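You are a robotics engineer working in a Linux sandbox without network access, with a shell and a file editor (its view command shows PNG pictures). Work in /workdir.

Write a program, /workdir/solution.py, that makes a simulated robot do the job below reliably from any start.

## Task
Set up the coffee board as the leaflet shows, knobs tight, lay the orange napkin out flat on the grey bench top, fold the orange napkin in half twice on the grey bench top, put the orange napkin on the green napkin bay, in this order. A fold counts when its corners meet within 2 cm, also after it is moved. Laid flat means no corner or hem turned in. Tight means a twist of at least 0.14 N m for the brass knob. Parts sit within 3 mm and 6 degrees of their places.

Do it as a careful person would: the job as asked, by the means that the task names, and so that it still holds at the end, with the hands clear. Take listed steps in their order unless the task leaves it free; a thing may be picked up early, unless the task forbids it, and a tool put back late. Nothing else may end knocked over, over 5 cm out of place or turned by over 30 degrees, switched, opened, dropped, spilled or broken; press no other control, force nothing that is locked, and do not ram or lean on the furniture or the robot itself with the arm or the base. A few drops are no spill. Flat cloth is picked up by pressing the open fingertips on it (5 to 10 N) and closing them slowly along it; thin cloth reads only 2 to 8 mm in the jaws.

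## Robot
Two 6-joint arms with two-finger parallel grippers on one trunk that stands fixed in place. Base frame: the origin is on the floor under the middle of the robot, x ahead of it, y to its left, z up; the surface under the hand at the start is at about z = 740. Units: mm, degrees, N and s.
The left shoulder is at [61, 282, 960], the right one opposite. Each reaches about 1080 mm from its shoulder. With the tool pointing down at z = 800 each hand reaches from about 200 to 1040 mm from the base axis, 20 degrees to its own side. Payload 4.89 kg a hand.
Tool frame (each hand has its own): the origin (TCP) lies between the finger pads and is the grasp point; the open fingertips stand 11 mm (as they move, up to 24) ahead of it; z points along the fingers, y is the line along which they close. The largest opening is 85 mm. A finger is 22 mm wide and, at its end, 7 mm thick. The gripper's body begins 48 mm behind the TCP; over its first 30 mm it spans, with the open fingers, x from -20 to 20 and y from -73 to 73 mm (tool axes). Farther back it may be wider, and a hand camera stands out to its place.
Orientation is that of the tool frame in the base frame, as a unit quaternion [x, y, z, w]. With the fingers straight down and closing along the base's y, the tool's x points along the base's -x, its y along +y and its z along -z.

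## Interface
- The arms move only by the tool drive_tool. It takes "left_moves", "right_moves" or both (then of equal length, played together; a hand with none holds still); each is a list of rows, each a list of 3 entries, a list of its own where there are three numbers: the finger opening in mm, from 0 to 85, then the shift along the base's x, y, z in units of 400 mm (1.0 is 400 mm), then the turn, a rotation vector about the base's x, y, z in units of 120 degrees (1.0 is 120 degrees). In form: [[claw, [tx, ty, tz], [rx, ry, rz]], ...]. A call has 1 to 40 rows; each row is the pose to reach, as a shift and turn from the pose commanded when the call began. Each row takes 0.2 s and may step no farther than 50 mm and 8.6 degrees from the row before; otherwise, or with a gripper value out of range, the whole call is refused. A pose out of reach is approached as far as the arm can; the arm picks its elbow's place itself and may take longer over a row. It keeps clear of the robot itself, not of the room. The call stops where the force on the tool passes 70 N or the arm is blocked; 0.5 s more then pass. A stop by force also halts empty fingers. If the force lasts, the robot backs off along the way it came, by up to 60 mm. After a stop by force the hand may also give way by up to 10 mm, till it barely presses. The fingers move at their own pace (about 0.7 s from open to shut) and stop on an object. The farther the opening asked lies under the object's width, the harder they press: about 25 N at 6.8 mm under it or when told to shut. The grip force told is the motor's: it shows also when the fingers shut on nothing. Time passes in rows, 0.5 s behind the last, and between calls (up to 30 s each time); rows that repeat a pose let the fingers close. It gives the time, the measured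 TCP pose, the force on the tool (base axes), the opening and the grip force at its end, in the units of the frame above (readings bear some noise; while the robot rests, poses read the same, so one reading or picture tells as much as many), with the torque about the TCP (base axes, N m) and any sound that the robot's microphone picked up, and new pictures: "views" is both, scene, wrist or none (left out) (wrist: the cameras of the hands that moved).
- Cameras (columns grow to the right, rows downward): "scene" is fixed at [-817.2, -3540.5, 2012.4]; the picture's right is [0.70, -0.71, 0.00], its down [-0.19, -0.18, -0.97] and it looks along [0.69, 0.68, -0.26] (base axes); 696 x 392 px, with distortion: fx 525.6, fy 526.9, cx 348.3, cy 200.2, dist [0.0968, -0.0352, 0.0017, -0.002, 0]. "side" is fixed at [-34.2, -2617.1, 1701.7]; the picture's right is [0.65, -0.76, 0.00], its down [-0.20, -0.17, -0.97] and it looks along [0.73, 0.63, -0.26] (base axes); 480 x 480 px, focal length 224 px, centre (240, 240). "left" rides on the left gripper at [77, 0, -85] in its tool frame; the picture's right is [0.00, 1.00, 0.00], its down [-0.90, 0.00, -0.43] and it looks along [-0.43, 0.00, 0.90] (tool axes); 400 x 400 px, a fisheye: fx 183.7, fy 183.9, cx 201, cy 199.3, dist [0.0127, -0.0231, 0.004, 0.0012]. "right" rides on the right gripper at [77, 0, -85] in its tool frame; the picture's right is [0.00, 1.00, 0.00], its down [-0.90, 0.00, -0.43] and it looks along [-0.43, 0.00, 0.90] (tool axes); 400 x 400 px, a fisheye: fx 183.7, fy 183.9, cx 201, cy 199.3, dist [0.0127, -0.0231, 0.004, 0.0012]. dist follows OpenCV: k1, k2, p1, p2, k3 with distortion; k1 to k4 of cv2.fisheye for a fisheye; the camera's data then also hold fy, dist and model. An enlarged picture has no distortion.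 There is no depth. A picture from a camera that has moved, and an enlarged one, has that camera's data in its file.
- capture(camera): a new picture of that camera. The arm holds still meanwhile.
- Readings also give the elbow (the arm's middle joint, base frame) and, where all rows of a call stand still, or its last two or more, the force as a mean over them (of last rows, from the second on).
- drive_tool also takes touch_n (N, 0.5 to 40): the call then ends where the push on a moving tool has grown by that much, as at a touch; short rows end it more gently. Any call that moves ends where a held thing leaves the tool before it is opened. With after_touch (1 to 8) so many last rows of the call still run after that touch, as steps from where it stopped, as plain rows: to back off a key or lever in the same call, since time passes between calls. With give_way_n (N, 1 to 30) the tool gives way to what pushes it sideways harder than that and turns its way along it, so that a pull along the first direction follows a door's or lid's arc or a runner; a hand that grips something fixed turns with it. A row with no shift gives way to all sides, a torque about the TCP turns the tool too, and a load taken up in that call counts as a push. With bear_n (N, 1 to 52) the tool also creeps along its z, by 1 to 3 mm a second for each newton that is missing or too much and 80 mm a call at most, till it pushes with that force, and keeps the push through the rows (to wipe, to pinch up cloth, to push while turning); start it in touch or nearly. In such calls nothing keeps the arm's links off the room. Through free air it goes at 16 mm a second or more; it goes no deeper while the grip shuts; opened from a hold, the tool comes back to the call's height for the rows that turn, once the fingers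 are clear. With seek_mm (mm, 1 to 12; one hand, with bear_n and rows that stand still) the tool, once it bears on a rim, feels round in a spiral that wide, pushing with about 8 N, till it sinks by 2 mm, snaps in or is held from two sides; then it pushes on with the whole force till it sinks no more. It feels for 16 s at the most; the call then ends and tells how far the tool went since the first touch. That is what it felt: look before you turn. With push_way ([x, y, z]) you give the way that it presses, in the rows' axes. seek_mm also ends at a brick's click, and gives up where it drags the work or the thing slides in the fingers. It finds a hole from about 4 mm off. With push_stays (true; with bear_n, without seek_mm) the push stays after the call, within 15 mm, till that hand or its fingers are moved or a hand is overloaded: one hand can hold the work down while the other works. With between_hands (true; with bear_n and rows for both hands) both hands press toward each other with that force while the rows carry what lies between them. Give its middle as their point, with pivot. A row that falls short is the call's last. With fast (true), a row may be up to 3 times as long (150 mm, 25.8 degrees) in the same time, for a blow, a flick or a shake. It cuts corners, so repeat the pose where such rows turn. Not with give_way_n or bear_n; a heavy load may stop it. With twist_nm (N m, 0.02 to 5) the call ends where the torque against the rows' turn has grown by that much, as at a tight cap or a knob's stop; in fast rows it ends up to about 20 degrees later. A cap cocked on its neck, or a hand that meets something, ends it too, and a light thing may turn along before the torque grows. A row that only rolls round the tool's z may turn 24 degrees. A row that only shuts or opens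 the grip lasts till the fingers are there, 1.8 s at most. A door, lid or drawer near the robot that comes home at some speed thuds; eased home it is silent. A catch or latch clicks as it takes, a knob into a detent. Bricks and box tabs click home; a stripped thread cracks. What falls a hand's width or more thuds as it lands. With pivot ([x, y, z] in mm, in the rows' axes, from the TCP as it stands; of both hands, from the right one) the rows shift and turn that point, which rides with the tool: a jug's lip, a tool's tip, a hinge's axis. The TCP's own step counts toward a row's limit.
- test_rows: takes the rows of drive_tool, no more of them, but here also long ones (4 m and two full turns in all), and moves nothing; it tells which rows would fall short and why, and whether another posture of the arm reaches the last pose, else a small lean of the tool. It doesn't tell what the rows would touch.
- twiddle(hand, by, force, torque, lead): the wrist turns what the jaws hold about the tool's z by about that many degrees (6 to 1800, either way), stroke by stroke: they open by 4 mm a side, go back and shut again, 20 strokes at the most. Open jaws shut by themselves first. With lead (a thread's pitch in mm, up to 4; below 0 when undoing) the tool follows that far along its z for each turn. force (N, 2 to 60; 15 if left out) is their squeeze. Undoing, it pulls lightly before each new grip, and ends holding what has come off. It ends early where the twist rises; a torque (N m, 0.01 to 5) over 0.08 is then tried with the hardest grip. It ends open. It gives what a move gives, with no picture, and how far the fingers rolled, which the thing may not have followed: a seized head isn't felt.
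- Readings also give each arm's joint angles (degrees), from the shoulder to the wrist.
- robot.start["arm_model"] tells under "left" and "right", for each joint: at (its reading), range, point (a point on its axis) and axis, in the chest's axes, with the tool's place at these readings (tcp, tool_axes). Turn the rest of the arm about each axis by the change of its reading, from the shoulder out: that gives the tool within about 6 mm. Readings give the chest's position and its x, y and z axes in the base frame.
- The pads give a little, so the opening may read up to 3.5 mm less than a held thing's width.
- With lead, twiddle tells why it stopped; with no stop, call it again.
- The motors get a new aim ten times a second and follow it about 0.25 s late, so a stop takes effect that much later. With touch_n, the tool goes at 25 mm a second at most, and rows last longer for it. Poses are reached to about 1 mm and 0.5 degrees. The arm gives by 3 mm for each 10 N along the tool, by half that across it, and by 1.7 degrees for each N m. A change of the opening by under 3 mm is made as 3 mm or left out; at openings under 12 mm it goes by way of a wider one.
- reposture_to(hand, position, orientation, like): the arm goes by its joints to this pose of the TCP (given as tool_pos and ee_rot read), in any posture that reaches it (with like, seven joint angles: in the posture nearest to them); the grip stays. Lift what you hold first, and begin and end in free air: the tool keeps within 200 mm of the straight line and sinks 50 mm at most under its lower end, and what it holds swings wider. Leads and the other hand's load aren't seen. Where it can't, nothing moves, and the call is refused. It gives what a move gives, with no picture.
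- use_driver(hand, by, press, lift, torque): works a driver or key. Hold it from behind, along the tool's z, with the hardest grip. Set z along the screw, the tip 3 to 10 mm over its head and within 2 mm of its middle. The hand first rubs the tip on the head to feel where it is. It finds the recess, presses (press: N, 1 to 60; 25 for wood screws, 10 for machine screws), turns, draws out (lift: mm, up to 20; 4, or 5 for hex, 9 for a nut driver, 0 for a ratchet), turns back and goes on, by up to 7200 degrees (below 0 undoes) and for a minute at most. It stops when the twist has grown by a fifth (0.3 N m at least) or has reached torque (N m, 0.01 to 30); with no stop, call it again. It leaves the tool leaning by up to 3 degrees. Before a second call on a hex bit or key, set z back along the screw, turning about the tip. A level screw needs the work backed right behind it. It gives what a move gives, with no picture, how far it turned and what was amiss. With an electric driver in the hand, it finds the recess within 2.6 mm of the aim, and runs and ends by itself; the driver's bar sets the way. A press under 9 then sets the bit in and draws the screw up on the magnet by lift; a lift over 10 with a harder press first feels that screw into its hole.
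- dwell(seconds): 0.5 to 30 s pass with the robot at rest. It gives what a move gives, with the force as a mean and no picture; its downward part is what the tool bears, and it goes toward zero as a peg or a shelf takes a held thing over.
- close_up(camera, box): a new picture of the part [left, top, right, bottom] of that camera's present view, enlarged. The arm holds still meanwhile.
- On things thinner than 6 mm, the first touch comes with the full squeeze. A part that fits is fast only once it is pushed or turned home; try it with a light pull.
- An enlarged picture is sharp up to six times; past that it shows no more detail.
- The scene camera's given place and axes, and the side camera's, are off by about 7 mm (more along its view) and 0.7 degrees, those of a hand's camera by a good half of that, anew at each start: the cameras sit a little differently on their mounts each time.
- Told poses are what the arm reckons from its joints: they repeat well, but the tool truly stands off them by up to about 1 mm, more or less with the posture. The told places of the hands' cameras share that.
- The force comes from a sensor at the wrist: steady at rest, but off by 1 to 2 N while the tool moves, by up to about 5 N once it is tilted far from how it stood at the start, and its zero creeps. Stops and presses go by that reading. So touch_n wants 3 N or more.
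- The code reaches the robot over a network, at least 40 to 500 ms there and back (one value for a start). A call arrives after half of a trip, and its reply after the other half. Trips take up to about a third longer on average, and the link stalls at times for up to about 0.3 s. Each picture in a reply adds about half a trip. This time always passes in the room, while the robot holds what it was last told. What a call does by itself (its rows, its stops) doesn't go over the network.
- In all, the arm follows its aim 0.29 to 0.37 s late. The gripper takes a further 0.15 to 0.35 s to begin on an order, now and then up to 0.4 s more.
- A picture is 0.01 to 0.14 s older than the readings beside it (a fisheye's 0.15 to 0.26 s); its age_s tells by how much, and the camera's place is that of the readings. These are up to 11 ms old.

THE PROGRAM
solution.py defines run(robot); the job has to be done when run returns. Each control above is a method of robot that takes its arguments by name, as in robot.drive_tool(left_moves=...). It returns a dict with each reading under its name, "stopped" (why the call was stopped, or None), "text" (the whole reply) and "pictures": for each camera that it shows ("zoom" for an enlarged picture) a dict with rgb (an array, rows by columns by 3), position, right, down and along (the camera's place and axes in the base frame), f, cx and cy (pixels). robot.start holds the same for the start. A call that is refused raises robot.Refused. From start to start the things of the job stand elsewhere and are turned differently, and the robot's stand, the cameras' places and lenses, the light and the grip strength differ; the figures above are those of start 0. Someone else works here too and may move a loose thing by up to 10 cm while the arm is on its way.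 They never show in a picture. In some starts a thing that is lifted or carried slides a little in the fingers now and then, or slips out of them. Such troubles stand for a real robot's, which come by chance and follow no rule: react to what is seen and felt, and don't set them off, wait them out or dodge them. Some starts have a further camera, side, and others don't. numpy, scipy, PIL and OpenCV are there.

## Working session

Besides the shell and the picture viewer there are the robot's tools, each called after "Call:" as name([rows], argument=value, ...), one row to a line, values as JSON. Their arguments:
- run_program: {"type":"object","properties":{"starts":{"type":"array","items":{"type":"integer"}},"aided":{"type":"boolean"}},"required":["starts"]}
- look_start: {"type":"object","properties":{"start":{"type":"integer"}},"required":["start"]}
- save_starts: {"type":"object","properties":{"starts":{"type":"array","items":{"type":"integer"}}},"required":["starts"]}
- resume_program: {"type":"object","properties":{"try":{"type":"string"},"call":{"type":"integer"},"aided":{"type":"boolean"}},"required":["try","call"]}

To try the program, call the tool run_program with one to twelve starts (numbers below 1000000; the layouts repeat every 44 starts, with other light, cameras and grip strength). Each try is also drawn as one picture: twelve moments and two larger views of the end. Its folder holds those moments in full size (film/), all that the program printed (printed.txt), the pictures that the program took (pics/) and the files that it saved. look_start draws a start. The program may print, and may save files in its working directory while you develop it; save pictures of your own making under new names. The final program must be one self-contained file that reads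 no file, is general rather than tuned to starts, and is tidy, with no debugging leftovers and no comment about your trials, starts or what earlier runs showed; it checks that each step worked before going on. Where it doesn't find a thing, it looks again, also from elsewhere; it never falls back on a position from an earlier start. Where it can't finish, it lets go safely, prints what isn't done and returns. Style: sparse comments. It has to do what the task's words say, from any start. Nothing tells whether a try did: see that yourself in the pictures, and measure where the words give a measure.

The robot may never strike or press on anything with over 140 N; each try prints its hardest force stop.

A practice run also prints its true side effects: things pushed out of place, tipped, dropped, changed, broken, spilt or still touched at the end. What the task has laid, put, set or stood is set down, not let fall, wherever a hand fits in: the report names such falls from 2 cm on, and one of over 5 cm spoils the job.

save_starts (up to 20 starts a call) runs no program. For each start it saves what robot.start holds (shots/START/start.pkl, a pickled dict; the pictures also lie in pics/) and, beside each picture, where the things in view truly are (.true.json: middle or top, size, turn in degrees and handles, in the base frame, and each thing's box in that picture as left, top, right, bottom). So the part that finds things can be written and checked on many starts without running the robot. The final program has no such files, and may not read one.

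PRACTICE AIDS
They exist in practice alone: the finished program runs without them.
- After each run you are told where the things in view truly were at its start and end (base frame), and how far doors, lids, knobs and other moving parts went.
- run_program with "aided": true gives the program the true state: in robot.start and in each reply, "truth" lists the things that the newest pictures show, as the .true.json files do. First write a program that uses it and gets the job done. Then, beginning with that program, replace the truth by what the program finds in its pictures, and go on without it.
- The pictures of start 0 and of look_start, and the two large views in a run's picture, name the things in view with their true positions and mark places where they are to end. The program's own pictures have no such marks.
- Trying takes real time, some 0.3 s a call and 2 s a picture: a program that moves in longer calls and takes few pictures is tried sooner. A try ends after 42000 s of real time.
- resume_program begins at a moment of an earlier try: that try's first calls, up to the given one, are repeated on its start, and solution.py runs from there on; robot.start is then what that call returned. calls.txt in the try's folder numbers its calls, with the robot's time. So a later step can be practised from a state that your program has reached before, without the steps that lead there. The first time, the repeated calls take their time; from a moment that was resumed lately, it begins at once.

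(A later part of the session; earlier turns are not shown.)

```bash
cd /workdir && cat src/g_board.py
```

```text
# ---------------------------------------------------------------- handling rigid parts

def clearing(kind):
    """The opening with which the fingers pass the thing."""
    return min(85.0, kind.width + 14)


def holds(hand, kind):
    return hand.claw < kind.width and abs(hand.width - kind.width + 1.0) < 3.5


def tool(hand):
    return Place(hand.pos, hand.rot)


def grip_point(kind, place, turn):
    inset = min(15.0, (kind.height - kind.depth) / 2)
    pos = place.world((kind.depth + inset) * UP) - frame(*turn).apply((tip(kind.width) - inset) * UP)
    lean = np.radians(abs(turn[1]))
    return at(pos, max(pos[2], BENCH + 1.5 + tip(kind.width) * np.cos(lean) + 11 * np.sin(lean)))


def grips(scene, hand, thing, place, tilts=(0,), spare=12):
    """The ways in which the hand can hold the thing at this place, as (cost, side, turn)."""
    kind, ways = thing.kind, []
    for side, flip, tilt in itertools.product(kind.sides or range(0, 180, 15), (0, 180), tilts):
        turn = (wrap(place.yaw + side + flip), tilt)
        pos = grip_point(kind, place, turn)
        if hand.reaches(pos, turn, spare) and hand.reaches(pos + 70 * UP, turn, 1):
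            cost = scene.crowding(body(hand, pos, turn, clearing(kind)), [thing])
            if cost < np.inf:
                ways.append((cost + abs(tilt) / 150 + (turn[0] / 600) ** 2, side + flip, turn))
    return ways


def pairing(kind, takes, puts):
    """The cheapest way to take and put with one grip, as (cost, turn to take, turn to put)."""
    pairs = [(take[0] + put[0], take[2], put[2]) for take in takes for put in puts
             if take[2][1] == put[2][1] and (not kind.period or abs(wrap(take[1] - put[1], kind.period)) < 1)]
    return min(pairs, default=(np.inf,))


def free_spots(scene, thing, hand, yaw):
    """Bare spots of the bench where the hand could stand the thing, the near and roomy first."""
    spots = Grid((scene.front + 50, -300), (900, 760), 20).points(BENCH).reshape(-1, 3)
    room = scene.room_for(thing, spots, yaw)
    order = np.argsort(norm(spots - thing.place.pos) / 25 - np.minimum(room, 50))
    return [spots[k] for k in order if room[k] > 6 and hand.reaches(spots[k] + 100 * UP, (0, 0), 30)]


def route(scene, thing, goal):
    """The grips, hand and place for the next leg; a thing beyond one hand's reach goes by a free spot on the bench."""
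    kind, hands, tilts = thing.kind, scene.bot.hands, (0, 15, -15, 30, -30, 42, -42)
    puts = {hand: grips(scene, hand, thing, goal, spare=25) for hand in hands}
    options = [(*pairing(kind, grips(scene, hand, thing, thing.place), puts[hand]), hand, goal) for hand in hands]
    for hand in hands if min(option[0] for option in options) > 1.6 else ():
        takes = grips(scene, hand, thing, thing.place, tilts)
        leaning, tried = {take[2][1] for take in sorted(takes)[:8]}, []
        if takes and kind is not KNOB:
            cost, *turns = pairing(kind, takes, grips(scene, hand, thing, goal, tilts[1:5], 25))
            options.append((cost + 1.0, *turns, hand, goal))
        for spot in free_spots(scene, thing, hand, goal.yaw) if takes else ():
            rest = Place(spot, goal.yaw)
            if len(tried) < 5 and all(norm(spot - other) > 35 for other in tried):
                onward = min(pairing(kind, grips(scene, last, thing, rest, spare=25), puts[last])[0] for last in hands)
                if onward < np.inf:
                    cost, *turns = pairing(kind, takes, grips(scene, hand, thing, rest, leaning))
                    options.append((cost + onward + (2.5 if kind is POST else 0.6), *turns, hand, rest))
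                    tried.append(spot)
    best = min(options, key=lambda option: option[0])
    if best[0] == np.inf:
        raise Lost(f"neither hand can get at the {kind.name}")
    return best[1:]


def lower(hand, goal, turn, step=5.0, touch=5.0):
    """Down to the goal, ending early at a touch; tells how much of the way is left."""
    reply = hand.go((goal, turn), step=step, touch_n=touch)
    if "left the tool" in (reply["stopped"] or ""):
        raise Trouble("the held thing slipped out")
    return hand.pos[2] - goal[2]


def refind(scene, thing):
    """Searches for a thing that is no longer where it was."""
    log('refind', thing.kind.name)  #dev
    scene.things.remove(thing)
    known = list(scene.things)
    find_all(scene, [thing.kind], thing.place.pos)
    found = [other for other in scene.all(thing.kind) if other not in known]
    scene.things = known + [thing]
    if not found:
        raise Lost(f"the {thing.kind.name} is not to be found upright on the bench")
    thing.place = found[0].place


def take(scene, hand, thing, turn):
    """Looks at the thing from just above, grips and lifts it; False where it has to be planned anew."""
    kind = thing.kind
    pos, rise = grip_point(kind, thing.place, turn), kind.height - kind.depth + 32
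    travel(scene, hand, pos + rise * UP, turn, 85)
    place = pinpoint(hand, kind, thing.place, 8, True)
    if place is None:
        refind(scene, thing)
        return False
    log(' seen', kind.name, place.pos, 'moved', place.pos - thing.place.pos, versus(scene.bot, kind.name, place))  #dev
    turned = wrap(place.yaw - thing.place.yaw) if kind.period else 0.0
    moved, thing.place = norm(place.pos - thing.place.pos), place
    if moved > 4 or abs(turned) > 8:
        return False
    turn = (turn[0] + turned, turn[1])
    pos = grip_point(kind, place, turn)
    guarded(hand.go((pos + (rise - 22) * UP, turn, clearing(kind)), (None,), (None,)))
    if lower(hand, pos, turn) < 2.5:
        hand.grip(max(kind.width - 8, 0))
    log(' gripped', kind.name, hand.width, hand.pos - pos, hand.force, scene.bot.now[hand.name + '_grasp_force'])  #dev
    if not holds(hand, kind):
        withdraw(hand, kind)
        return False
    thing.held = tool(hand).inverse() * place
    thing.held.pos[1] = 0
    thing.gripped = thing.held
    guarded(hand.go((hand.pos + 28 * UP,), step=10))
    return True


def withdraw(hand, kind):
    hand.grip(clearing(kind))
    guarded(hand.go((hand.pos + (kind.height - kind.depth + 32) * UP,), (None, None, 85), (None,), (None,), step=20))


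def check_hold(hand, thing):
    """Measures how the thing sits in the fingers now, for it may have slid down in them."""
    kind, first, last = thing.kind, tool(hand) * thing.gripped, tool(hand) * thing.held
    if not holds(hand, kind):
        raise Trouble(f"the {kind.name} slipped out")
    view = close_up(hand, np.r_[kind.hull(last, 6), kind.hull(last) - 12 * UP])
    starts = [Place(first.pos - by * UP, first.rot) for by in range(0, 16, 3)] + [last]
    places = [fit(kind.edges, start, [view], [1, 0.5, 1.2, 1.2, 1.5, 3 * (kind is MUG)], (2, 1.2, 0.7, 0.5), tool(hand))
              for start in starts]
    thing.place = max(places, key=lambda place: support(kind.edges, place, view) - norm(place.pos - last.pos) / 150)
    keep('held_' + kind.name.replace(' ', '_'), view, (thing.place.pos, thing.place.rot.as_quat()))  #dev
    log(' held', kind.name, hand.width, 'change', thing.place.pos - first.pos, (thing.place.rot * first.rot.inv()).as_rotvec(degrees=True), support(kind.edges, thing.place, view), versus(hand.bot, kind.name, thing.place))  #dev
    thing.held = tool(hand).inverse() * thing.place


def aim(thing, goal, yaw):
    """The tool pose, near this yaw, that brings the held thing level onto the goal."""
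    axis = thing.held.rot.apply(UP)
    tilt = np.degrees(np.arctan2(-axis[0], -axis[2]))
    if thing.kind.period:
        yaw += wrap(goal.yaw - Place(np.zeros(3), frame(yaw, tilt) * thing.held.rot).yaw, thing.kind.period)
    return goal.pos - frame(yaw, tilt).apply(thing.held.pos), (yaw, tilt)


def hover(scene, hand, thing, goal, yaw, height):
    pos, turn = aim(thing, goal, yaw)
    travel(scene, hand, pos + height * UP, turn, load=thing)
    check_hold(hand, thing)


def descend(hand, thing, goal, entry):
    """Lets the held thing down until it bears; tells how far above the goal it then stands."""
    pos, turn = aim(thing, goal, hand.turn[0])
    hand.go((at(pos, hand.pos[2]), turn))
    if lower(hand, pos + (entry + 5) * UP, turn) < 2:
        for _ in range(3):
            if entry and norm((hand.pos - pos)[:2]) > 0.35:
                hand.shift(at(pos - hand.pos, 0), 2)
        lower(hand, pos - 5 * UP, turn, 1.5, 4)
    if hand.pos[2] - pos[2] > 2:
        check_hold(hand, thing)
    thing.place = tool(hand) * thing.held
    log(' down', thing.kind.name, thing.place.pos - goal.pos, hand.force, bool(hand.bot.now['stopped']))  #dev
    return thing.place.pos[2] - goal.pos[2]


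def set_down(scene, hand, thing, rest, yaw):
    """Stands the held thing on a bare spot of the bench."""
    for _ in range(4):
        hover(scene, hand, thing, rest, yaw, 40)
        scene.note_cloth(picture(hand))
        if scene.room_for(thing, rest.pos, rest.yaw) > 0:
            if descend(hand, thing, rest, 0) < 3:
                thing.place = Place(at(thing.place.pos, BENCH), thing.place.yaw)
                return withdraw(hand, thing.kind)
            scene.cloth = np.r_[scene.cloth, [rest.pos]]
        rest, yaw = next_spot(scene, hand, thing), hand.turn[0]
    raise Lost(f"there is no bare spot for the {thing.kind.name}")


def next_spot(scene, hand, thing):
    for spot in free_spots(scene, thing, hand, thing.place.yaw):
        rest = Place(spot, thing.place.yaw)
        pos, turn = aim(thing, rest, hand.turn[0])
        if hand.reaches(pos, turn) and scene.crowding(body(hand, pos, turn, clearing(thing.kind)), [thing]) < 1:
            return rest
    raise Lost(f"there is no bare spot for the {thing.kind.name}")


def check_board(scene, hand):
    """Where the board lies as seen from the hand's present pose."""
    board = scene.one(BOARD)
    view = close_up(hand, board.place.world(dots((-15, 200), (-105, 105), 16)))
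    place = fit(BOARD.edges, board.place, [view], doubt(BOARD, 2, 1, 1, 0.2), (5, 3, 2, 1.2, 0.8, 0.5))
    keep('board', view, (place.pos, place.rot.as_quat()))  #dev
    log(' board', place.pos - board.place.pos, place.yaw - board.place.yaw, place.lean, support(BOARD.edges, place, view))  #dev
    if support(BOARD.edges, place, view) < 0.35:
        return None
    place = Place(at(place.pos, BENCH), place.yaw)
    if norm(place.pos - board.place.pos) > 1.5:
        scene.move_board(place)
    return place


def offset_of(hand, edges, place):
    """How far a part that is to take another stands off its place on the board."""
    points = place.world(np.concatenate([edge(place.local(hand.pos)) for edge in edges])[:, 0])
    view = close_up(hand, points[:, None] + ring(np.zeros(3), 12, 4))
    starts = [Place(place.pos + shift, place.rot) for shift in (np.zeros(3), *ring(np.zeros(3), 1.8, 6))]
    found = max((fit(edges, start, [view], [1.5, 1.5, 0, 0, 0, 0], (1.5, 1, 0.7, 0.5)) for start in starts),
                key=lambda found: support(edges, found, view) - norm(found.pos - place.pos) / 40)
    keep('guide', view, (found.pos, found.rot.as_quat()))  #dev
    log(' guide', found.pos - place.pos, support(edges, found, view))  #dev
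    return (found.pos - place.pos) * (support(edges, found, view) > 0.5)


def insert(scene, hand, thing, seat, yaw, entry, guide):
    """Carries the held thing over its seat and works it home; tells whether it went in."""
    for nudge in ((0, 0, 0), (0, 0, 0), (1, 1, 0), (-1, -1, 0)):
        hover(scene, hand, thing, scene.one(BOARD).place * seat, yaw, entry + 32)
        board, yaw = check_board(scene, hand), hand.turn[0]
        if board is None:
            return False
        goal = board * Place(seat.pos + nudge, seat.rot)
        if guide is not None:
            goal.pos += offset_of(hand, STUD if guide.kind is POST else guide.kind.edges, board * guide.seat)
        left = descend(hand, thing, goal, entry)
        if left < max(2, min(entry - 3, 12)):
            return True
        if thing.kind is KNOB:
            # It may have caught the thread, and would then pull the post out.
            guarded(hand.go((None, (yaw + 60, hand.turn[1]))))
        else:
            reply = hand.shift([0, 0, 0], 2, bear_n=9, seek_mm=3.5, push_way=[0, 0, -1])
            check_hold(hand, thing)
            log(' seek', thing.place.pos[2] - goal.pos[2], reply['stopped'], hand.force)  #dev
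            if thing.place.pos[2] - goal.pos[2] < max(2, min(entry - 3, 12)):
                return True
    return False


def screw_down(hand):
    """Turns a knob that sits on its stud until it is tight."""
    for _ in range(7):
        reply = hand.bot.call("twiddle", hand=hand.name, by=1800, force=20, torque=0.2, lead=1.0)
        hand.claw, hand.turn[0] = hand.width, heading(hand.rot.apply([-1, 0, 0]))
        log(' twiddle', reply['stopped'], reply.get('fingers rolled'), hand.pos, reply.get('sound'))  #dev
        said = reply["stopped"] or ""
        twist = re.search(r"about (\d+\.\d+) N m", said)
        if "torque asked for" in said or twist and float(twist[1]) > 0.165:
            return
        if "nothing" in said:
            raise Trouble("the knob came off its stud")
    print("Not confirmed: one knob did not reach the full twist.")


def sits_right(scene, hand, thing, goal):
    """Looks at a part that has been let go, if need be from two more sides."""
    kind = thing.kind
    thing.place = goal
    for swing in (0, 70, -140):
        if swing:
            turn = (hand.turn[0] + swing, 0)
            travel(scene, hand, within_reach(hand, goal.pos + (kind.height + 70) * UP, turn), turn, 85)
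        place = pinpoint(hand, kind, goal, 5, True)
        if place is not None:
            log(' after', kind.name, place.pos - goal.pos, wrap(place.yaw - goal.yaw, kind.period or 1), versus(scene.bot, kind.name, goal))  #dev
            thing.place = place
            if norm(place.pos - goal.pos) < 2.6 and abs(wrap(place.yaw - goal.yaw, kind.period or 1)) < 5:
                return True
    return False


def install(scene, thing, seat, entry, guide=None, final=None):
    """Brings one part to its seat on the board; entry is how deep it goes in, guide the part that takes it."""
    kind = thing.kind
    for _ in range(10):
        goal = scene.one(BOARD).place * seat
        taking, putting, hand, rest = route(scene, thing, goal)
        log('route', kind.name, hand.name, np.array(taking), np.array(putting), 'relay' if rest is not goal else '', rest.pos)  #dev
        try:
            park(scene, hand.other)
            if not take(scene, hand, thing, taking):
                continue
            if rest is not goal:
                set_down(scene, hand, thing, rest, putting[0])
            elif not insert(scene, hand, thing, seat, putting[0], entry, guide):
                set_down(scene, hand, thing, next_spot(scene, hand, thing), hand.turn[0])
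                recheck_board(scene, hand)
            else:
                if kind is KNOB:
                    screw_down(hand)
                withdraw(hand, kind)
                board = check_board(scene, hand) or scene.one(BOARD).place
                if sits_right(scene, hand, thing, board * (final or seat)) or kind is KNOB:
                    thing.seat = final or seat
                    return
        except Trouble as trouble:
            log(' trouble', trouble, hand.width, hand.pos, [x for x in true(scene.bot, {v: k for k, v in _NM.items()}[kind.name])])  #dev
            make_safe(scene, hand, thing)
    raise Lost(f"the {kind.name} could not be put in its place")


def make_safe(scene, hand, thing):
    """After a mishap: stands down what the hand still holds, and gets the hand clear."""
    hand.turn[0] = heading(hand.rot.apply([0, 1, 0])) - 90
    if thing.held is not None and holds(hand, thing.kind):
        thing.place = tool(hand) * thing.held
        set_down(scene, hand, thing, next_spot(scene, hand, thing), hand.turn[0])
    else:
        if hand.claw < thing.kind.width:
            thing.place = Place(at(hand.pos, thing.place.pos[2]), thing.place.yaw)
        withdraw(hand, thing.kind)


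def recheck_board(scene, hand):
    """Finds the board anew, and moves its parts along with it."""
    board = scene.one(BOARD)
    look_over(scene, hand, board.place.pos - [60, 0, 0])
    chart = Chart(picture(hand), Grid.around(board.place.pos, 380, 2.0))
    _, guess = chart.search(BOARD, Grid.around(board.place.pos, 120, 3.0), yaws=board.place.yaw + np.arange(-12, 13, 3.0))[0]
    scene.move_board(pinpoint(hand, BOARD, guess, 10, True) or board.place)


def set_up_board(scene):
    """The leaflet's steps: posts, mug, bridge, knobs, dripper, filter, the three pots, the lid."""
    def seat(xy, z):
        return Place(at(xy, z))

    posts = sorted(scene.all(POST), key=lambda post: -post.place.pos[1])
    for post, socket in zip(posts, SOCKETS):
        install(scene, post, seat(socket, 8), 19)
    install(scene, scene.one(MUG), seat(WELLS["mug"], 8), 8)
    install(scene, scene.one(BRIDGE), seat(WELLS["mug"], 118), 20)
    for knob, post, socket in zip(scene.all(KNOB), posts, SOCKETS):
        install(scene, knob, seat(socket, 134.4), 4, post, seat(socket, 128))
    install(scene, scene.one(DRIPPER), seat(WELLS["mug"], 116.5), 12, scene.one(BRIDGE))
    install(scene, scene.one(FILTER), seat(WELLS["mug"], 136), 42)
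    for kind in (SUGAR, MILK, GLASS):
        install(scene, scene.one(kind), seat(WELLS[kind.name], 8), 8)
    install(scene, scene.one(LID), seat(WELLS["sugar pot"], 41.7), 7, scene.one(SUGAR))
```

```bash
cd /workdir && for f in dev/devhead.py dev/shim.py dev/naph.py dev/n1.py dev/s1.py dev/nl.sh dev/sumb.sh dev/mg.py dev/ed.py; do echo "--- $f"; cat $f; done; head -c 600 dev/states.py; nproc; free -g; ls; ls runs 2>/dev/null | tail -5
```

```text
--- dev/devhead.py
# ---- dev only
import time as _time, pickle as _pickle
_T0=[None]
def log(*a):
    with open('log.txt','a') as f:
        with np.printoptions(precision=2,suppress=True,linewidth=200): print(*[round(x,2) if isinstance(x,float) else x for x in a],file=f)
_N=[0]
def trace(bot,name,args,reply):
    _N[0]+=1
    if _T0[0] is None: _T0[0]=_time.time()
    hs=[h for h in bot.hands if h.name+'_moves' in args or args.get('hand')==h.name or args.get('camera')==h.name]
    o={k:v for k,v in args.items() if not k.endswith('_moves')}
    extra=[l for l in reply['text'].split('\n') if not l.startswith(('time','left_','right_','chest','left joints','right joints'))]
    with open('trace.txt','a') as f:
        print(_N[0],f"t={bot.now['time']} rt={_time.time()-_T0[0]:.0f}",name,o,*[f"{h.name} {h.pos.tolist()} w={h.width} F={h.force.tolist()}" for h in hs if name!='close_up'],'STOP:'+str(reply['stopped']) if reply.get('stopped') else '',extra if name!='close_up' else '',file=f)
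def true(bot,name):
    t=bot.now.get('truth'); 
    if t is None: return []
    t=t['things'] if isinstance(t,dict) else t
    return [x for x in t if x['name']==name]
# ---- end dev
_K=[0]
def keep(tag,v,extra=None):
    _K[0]+=1
    with open(f'v{_K[0]:03d}_{tag}.pkl','wb') as f:
        _pickle.dump(dict(tag=tag,hand=v.hand.name,data=dict(v.data),tool=(v.tool[0],v.tool[1].as_quat(),v.tool[2]),extra=extra,mount=v.hand.mount,white=v.hand.white,call=_N[0]),f)
_NM={'coffee board':'board','coffee dripper':'dripper','mesh filter':'filter','enamel mug':'mug','sugar pot':'sugar pot','milk pot':'milk pot','small water glass':'glass','sugar pot lid':'lid','stand bridge':'bridge','stand post':'post','brass knob':'knob','post holder':'post holder','leaflet':'leaflet'}
def versus(bot,name,place):
    t=bot.now.get('truth')
    if t is None: return ''
    t=t['things'] if isinstance(t,dict) else t
    c=[x for x in t if _NM.get(x['name'])==name and 'centre' in x]
    if not c: return 'no truth'
    x=min(c,key=lambda x:norm(np.array(x['centre'])-place.pos)); p=at(x['centre'],x['foot_top_z'][0])
    if name=='mug': p=p-10.5*way(x['yaw']-90)
    return f"[err {np.round(place.pos-p,1).tolist()} yaw {wrap(place.yaw-x['yaw'],90 if name=='post' else 180):.1f} truetilt {x['tilt']}]"
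--- dev/shim.py
ARM={'left': {'at': [11.33, 13.51, 0.0, 89.94, 103.45, 90.0, 11.36], 'range': [[-170.0, 170.0], [-95.0, 112.0], [0.0, 0.0], [2.0, 164.0], [-66.0, 273.0], [-170.0, 170.0], [-175.0, 175.0]], 'point': [[60.0, 420.0, 0.0], [32.9, 284.7, 0.0], [32.9, 284.7, 0.0], [155.9, 393.6, 413.2], [529.8, 318.7, 322.1], [504.8, 194.2, 322.1], [602.9, 174.6, 222.1]], 'axis': [[0.0, 0.0, -1.0], [0.1965, 0.9805, 0.0], [0.0, 0.0, 0.0], [0.1965, 0.9805, 0.0], [-0.1965, -0.9805, 0.0], [0.9805, -0.1965, 0.0001], [-0.0001, 0.0001, 1.0]], 'slides': [False, False, False, False, False, False, False], 'tcp': [602.9, 174.5, 80.1], 'tool_axes': [[-1.0, -0.0005, -0.0001], [-0.0005, 1.0, -0.0001], [0.0001, -0.0001, -1.0]]}, 'right': {'at': [-1.73, 16.61, 0.0, 86.59, 103.27, 89.95, -1.7], 'range': [[-170.0, 170.0], [-95.0, 112.0], [0.0, 0.0], [2.0, 164.0], [-66.0, 273.0], [-170.0, 170.0], [-175.0, 175.0]], 'point': [[60.0, -420.0, 0.0], [64.2, -282.1, 0.0], [64.2, -282.1, 0.0], [181.7, -416.7, 407.3], [563.1, -428.2, 317.7], [567.0, -301.2, 317.7], [667.1, -304.2, 217.9]], 'axis': [[0.0, 0.0, 1.0], [0.0301, 0.9995, 0.0], [0.0, 0.0, 0.0], [0.0301, 0.9995, 0.0], [-0.0301, -0.9995, 0.0], [-0.9995, 0.0301, -0.0013], [0.0013, 0.0008, -1.0]], 'slides': [False, False, False, False, False, False, False], 'tcp': [667.2, -304.1, 75.8], 'tool_axes': [[-1.0, 0.0005, -0.0013], [0.0005, 1.0, 0.0008], [0.0013, 0.0008, -1.0]]}}
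class Shim:
    def __init__(s,robot):
        s.r=robot; st=dict(robot.start); pics={}
        for n in ('left','right'):
            rep=robot.capture(camera=n); st.update(rep); pics[n]=rep['pictures'][n]
        st['pictures']=pics; st.setdefault('arm_model',ARM); s.start=st
    def __getattr__(s,k): return getattr(s.r,k)
def resumed(robot):
    b=Bot(Shim(robot))
    for h in b.hands:
        h.claw=0.0 if h.width<9 else min(85.0,h.width); z=h.rot.apply(UP); h.turn[0]=heading(h.rot.apply([0,1,0]))-90
        h.turn[1]=round(np.degrees(np.arctan2(z@way(h.turn[0]),-z[2])))
    return b
def restore(robot,state):
    b=resumed(robot); sc=Scene(b); K={k.name:k for k in COUNTS}
    sc.things=[Thing(K[n],Place(p,y)) for n,p,y in state['things']]; sc.fronts=state['fronts']
    for h,(m,w) in zip(b.hands,state['hands']): h.mount=np.array(m); h.white=np.array(w)
    return b,sc
--- dev/naph.py
# ---- napkin dev helpers
_S=[0]
def _nap(scene):
    t=true(scene.bot,'orange napkin')
    return (np.array(t[0]['own_corners'],float),t[0]) if t else (None,None)
def _fmt(A): return str(np.round(A).astype(int).tolist()).replace(' ','')
def sketch(scene,sheet,tag,marks=()):
    C,t=_nap(scene); v=sheet.views[-1]; r=max(110,sheet.size.max()/2+50) if tag!='far' else 200; g=Grid.around(sheet.place.pos,r,r/150)
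    im=v.sample(v.project(g.points(sheet.level)))[:301,:301][::-1,::-1,::-1].astype(np.uint8).copy()
    px=lambda p:tuple(int(x) for x in 300-g.cells(p)[::-1])
    for p in sheet.outline[::3]: cv2.circle(im,px(p),0,(0,255,255),-1)
    for k,a in zip(*sheet.tips()): cv2.putText(im,str(int(a)),px(sheet.outline[k]),0,.4,(0,0,0))
    for p in marks: cv2.circle(im,px(p),5,(0,255,0),2)
    txt=f'{tag} sh {sheet.share:.2f} size {_fmt(sheet.size)} yaw {sheet.place.yaw:.0f} at {_fmt(sheet.place.pos[:2])} sq {_fmt(sheet.squareness())}'
    if C is not None:
        for i,p in enumerate(C):
            q=px(v.lift(v.project(p),sheet.level)); cv2.circle(im,q,2,(255,0,0),-1); cv2.putText(im,f'{i}:{int(p[2]-740)}',(q[0]-8,q[1]+13),0,.4,(255,0,0))
        txt+=f" | open {t['lies_open']} "+_state(C,t)
    _S[0]+=1
    if tag not in('round','far'): log(f's{_S[0]} t{int(scene.bot.now["time"])} c{_N[0]}',txt)
    cv2.putText(im,f"{_S[0]} {tag} {t['lies_open'] if t else round(sheet.share,2)}",(2,16),0,.55,(0,0,0),2); cv2.imwrite(f's{_S[0]:02d}_{tag.split()[0]}.png',im)
    if tag not in('round','lined'):
        for w in sheet.views: keep('sheet_'+tag.split()[0],w,C)
def _state(C,t):
    d=norm(C[:,None]-C)
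    if d.max()<70: return f'SPREAD {d.max():.0f} xy {norm((C[:,None]-C)[...,:2]).max():.0f} '+_fmt(C-at(C.mean(0),740))+f" top {t['top_z']-740:.0f}"
    s=norm(C-np.roll(C,-1,0))
    for k in (0,1):
        if max(s[k],s[k+2])<70: return 'PAIRS '+' '.join(_fmt((lambda a,b:a-b if a[2]>b[2] else b-a)(C[i],C[(i+1)%4]))+f'={s[i]:.0f}' for i in sorted((k,k+2),key=lambda i:-C[i,1]))+f" top {t['top_z']-740:.0f}"
    return f'sides {_fmt(s)} diag {d[0,2]:.0f} {d[1,3]:.0f} z {_fmt(C[:,2]-740)}'
def held(scene,tag):
    C,t=_nap(scene)
    if C is None: return
    hs=[h for h in scene.bot.hands if h.claw==0 and h.width>.7]
    rel=[_fmt(frame(*h.turn[:2]).inv().apply(C[norm(C-h.pos).argmin()]-h.pos)-tip(0)*UP)+f'#{norm(C-h.pos).argmin()}' for h in hs]
    log('  ',tag,f'c{_N[0]}',*rel,[h.width for h in hs],_state(C,t))
def judge(scene,tag,corners):
    C,t=_nap(scene)
    if C is not None: log('  ',tag,'x',_fmt(corners[:,0]-scene.front-4),'true-est',*[_fmt(C[norm(C-c)<max(25,norm(C-c).min()+.1)]-c) for c in corners])
--- dev/n1.py
import traceback
def run(robot):
    b,sc=restore(robot,STATES[11]); sc.cloth=np.array([[560,-20,740.]])
    try: fold_and_stow(sc); log('NAPKIN DONE',b.now['time'])
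    except Exception as e: log('TROUBLE',traceback.format_exc())
--- dev/s1.py
import traceback
def run(robot):
    b=Bot(robot); sc=Scene(b)
    try:
        survey(sc)
        log('front',sc.fronts,'t',b.now['time'])
        _pickle.dump([(t.kind.name,t.place.pos,t.place.yaw) for t in sc.things],open('things.pkl','wb'))
        set_up_board(sc)
        log('BOARD DONE',b.now['time'])
        _pickle.dump(dict(things=[(t.kind.name,t.place.pos,t.place.yaw) for t in sc.things],fronts=sc.fronts,cloth=sc.cloth,hands=[(h.mount,h.white) for h in b.hands]),open('state.pkl','wb'))
        log('STATE',repr(dict(things=[(t.kind.name,t.place.pos.round(2).tolist(),round(float(t.place.yaw),2)) for t in sc.things],fronts=[float(sc.front)],hands=[(h.mount.round(3).tolist(),h.white.tolist()) for h in b.hands])))
    except Exception as e: log('TROUBLE',traceback.format_exc())
--- dev/nl.sh
#!/bin/bash
# napkin log + montage of a run folder (default last)
d=${1:-$(ls -d /workdir/runs/* | tail -1)}; date; sed -n '/^BOARD DONE/,$p' $d/log.txt | grep -v -E '^STATE|^   check|^ board' > /tmp/l.txt; [ -s /tmp/l.txt ] || cp $d/log.txt /tmp/l.txt
sed 's/array(//g;s/np.float64//g' /tmp/l.txt | cut -c1-${4:-230}; python3 /workdir/dev/mg.py $d/s[0-9]*.png -c ${2:-6} -s ${3:-260}; tail -1 $d/calls.txt
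--- dev/sumb.sh
#!/bin/bash
for d in runs/$1_start*; do echo "== $d"; grep -h -E '^ trouble|^refind|^ seek|^BOARD|^holder|Lost|Trouble|Error|^missing \[.+\]|^front' $d/log.txt | cut -c1-${2:-170} | uniq -c | head -${3:-14}; done
--- dev/mg.py
import sys, cv2, numpy as np
def montage(files,out,cols=4,rot=False,size=None):
    ims=[cv2.imread(f) if isinstance(f,str) else f for f in files]
    if rot: ims=[i[::-1,::-1] for i in ims]
    if size: ims=[cv2.resize(i,(size,int(size*i.shape[0]/i.shape[1])),interpolation=cv2.INTER_AREA if size<i.shape[1] else cv2.INTER_CUBIC) for i in ims]
    H=max(i.shape[0] for i in ims);W=max(i.shape[1] for i in ims)
    cols=min(cols,len(ims));rows=(len(ims)+cols-1)//cols
    M=np.zeros((rows*H,cols*W,3),np.uint8)
    for k,i in enumerate(ims): M[k//cols*H:k//cols*H+i.shape[0],k%cols*W:k%cols*W+i.shape[1]]=i
    cv2.imwrite(out,M)
if __name__=='__main__':
    import argparse
    a=argparse.ArgumentParser();a.add_argument('f',nargs='+');a.add_argument('-c',type=int,default=4);a.add_argument('-r',action='store_true');a.add_argument('-s',type=int);a.add_argument('-o',default='/workdir/dev/m.png')
    a=a.parse_args();montage(a.f,a.o,a.c,a.r,a.s)
--- dev/ed.py
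def sub(f,a,b):
    f='/workdir/'+f; s=open(f).read(); assert s.count(a)==1,(f,a,s.count(a)); open(f,'w').write(s.replace(a,b))
STATES={0: {'things': [('board', [758.23, 264.58, 740.0], -92.99), ('leaflet', [891.1, -100.07, 740.0], -90.64), ('bridge', [802.26, 168.89, 858.0], -93.37), ('filter', [800.79, 169.96, 876.0], -93.05), ('mug', [801.8, 169.71, 748.0], -94.7), ('glass', [692.42, 108.97, 748.0], -93.04), ('lid', [698.9, 235.79, 781.7], -93.09), ('milk pot', [695.62, 170.93, 748.0], -92.99), ('sugar pot', [698.62, 235.47, 748.0], -93.13), ('dripper', [801.49, 169.32, 856.5], -93.08), ('post holder', [747.48, -239.39, 740.0], 81.63), ('knob', [804.46, 226.69, 868.0], -93.03), ('knob', [798.34, 111.14, 868.0], -93.2
               total        used        free      shared  buff/cache   available
Mem:               3           0           3           0           0           3
Swap:              0           0           0
dev
pics
runs
shots
solution.py
src
start0
050_start11
051_start11
052_start11
053_start11
054_start11
```

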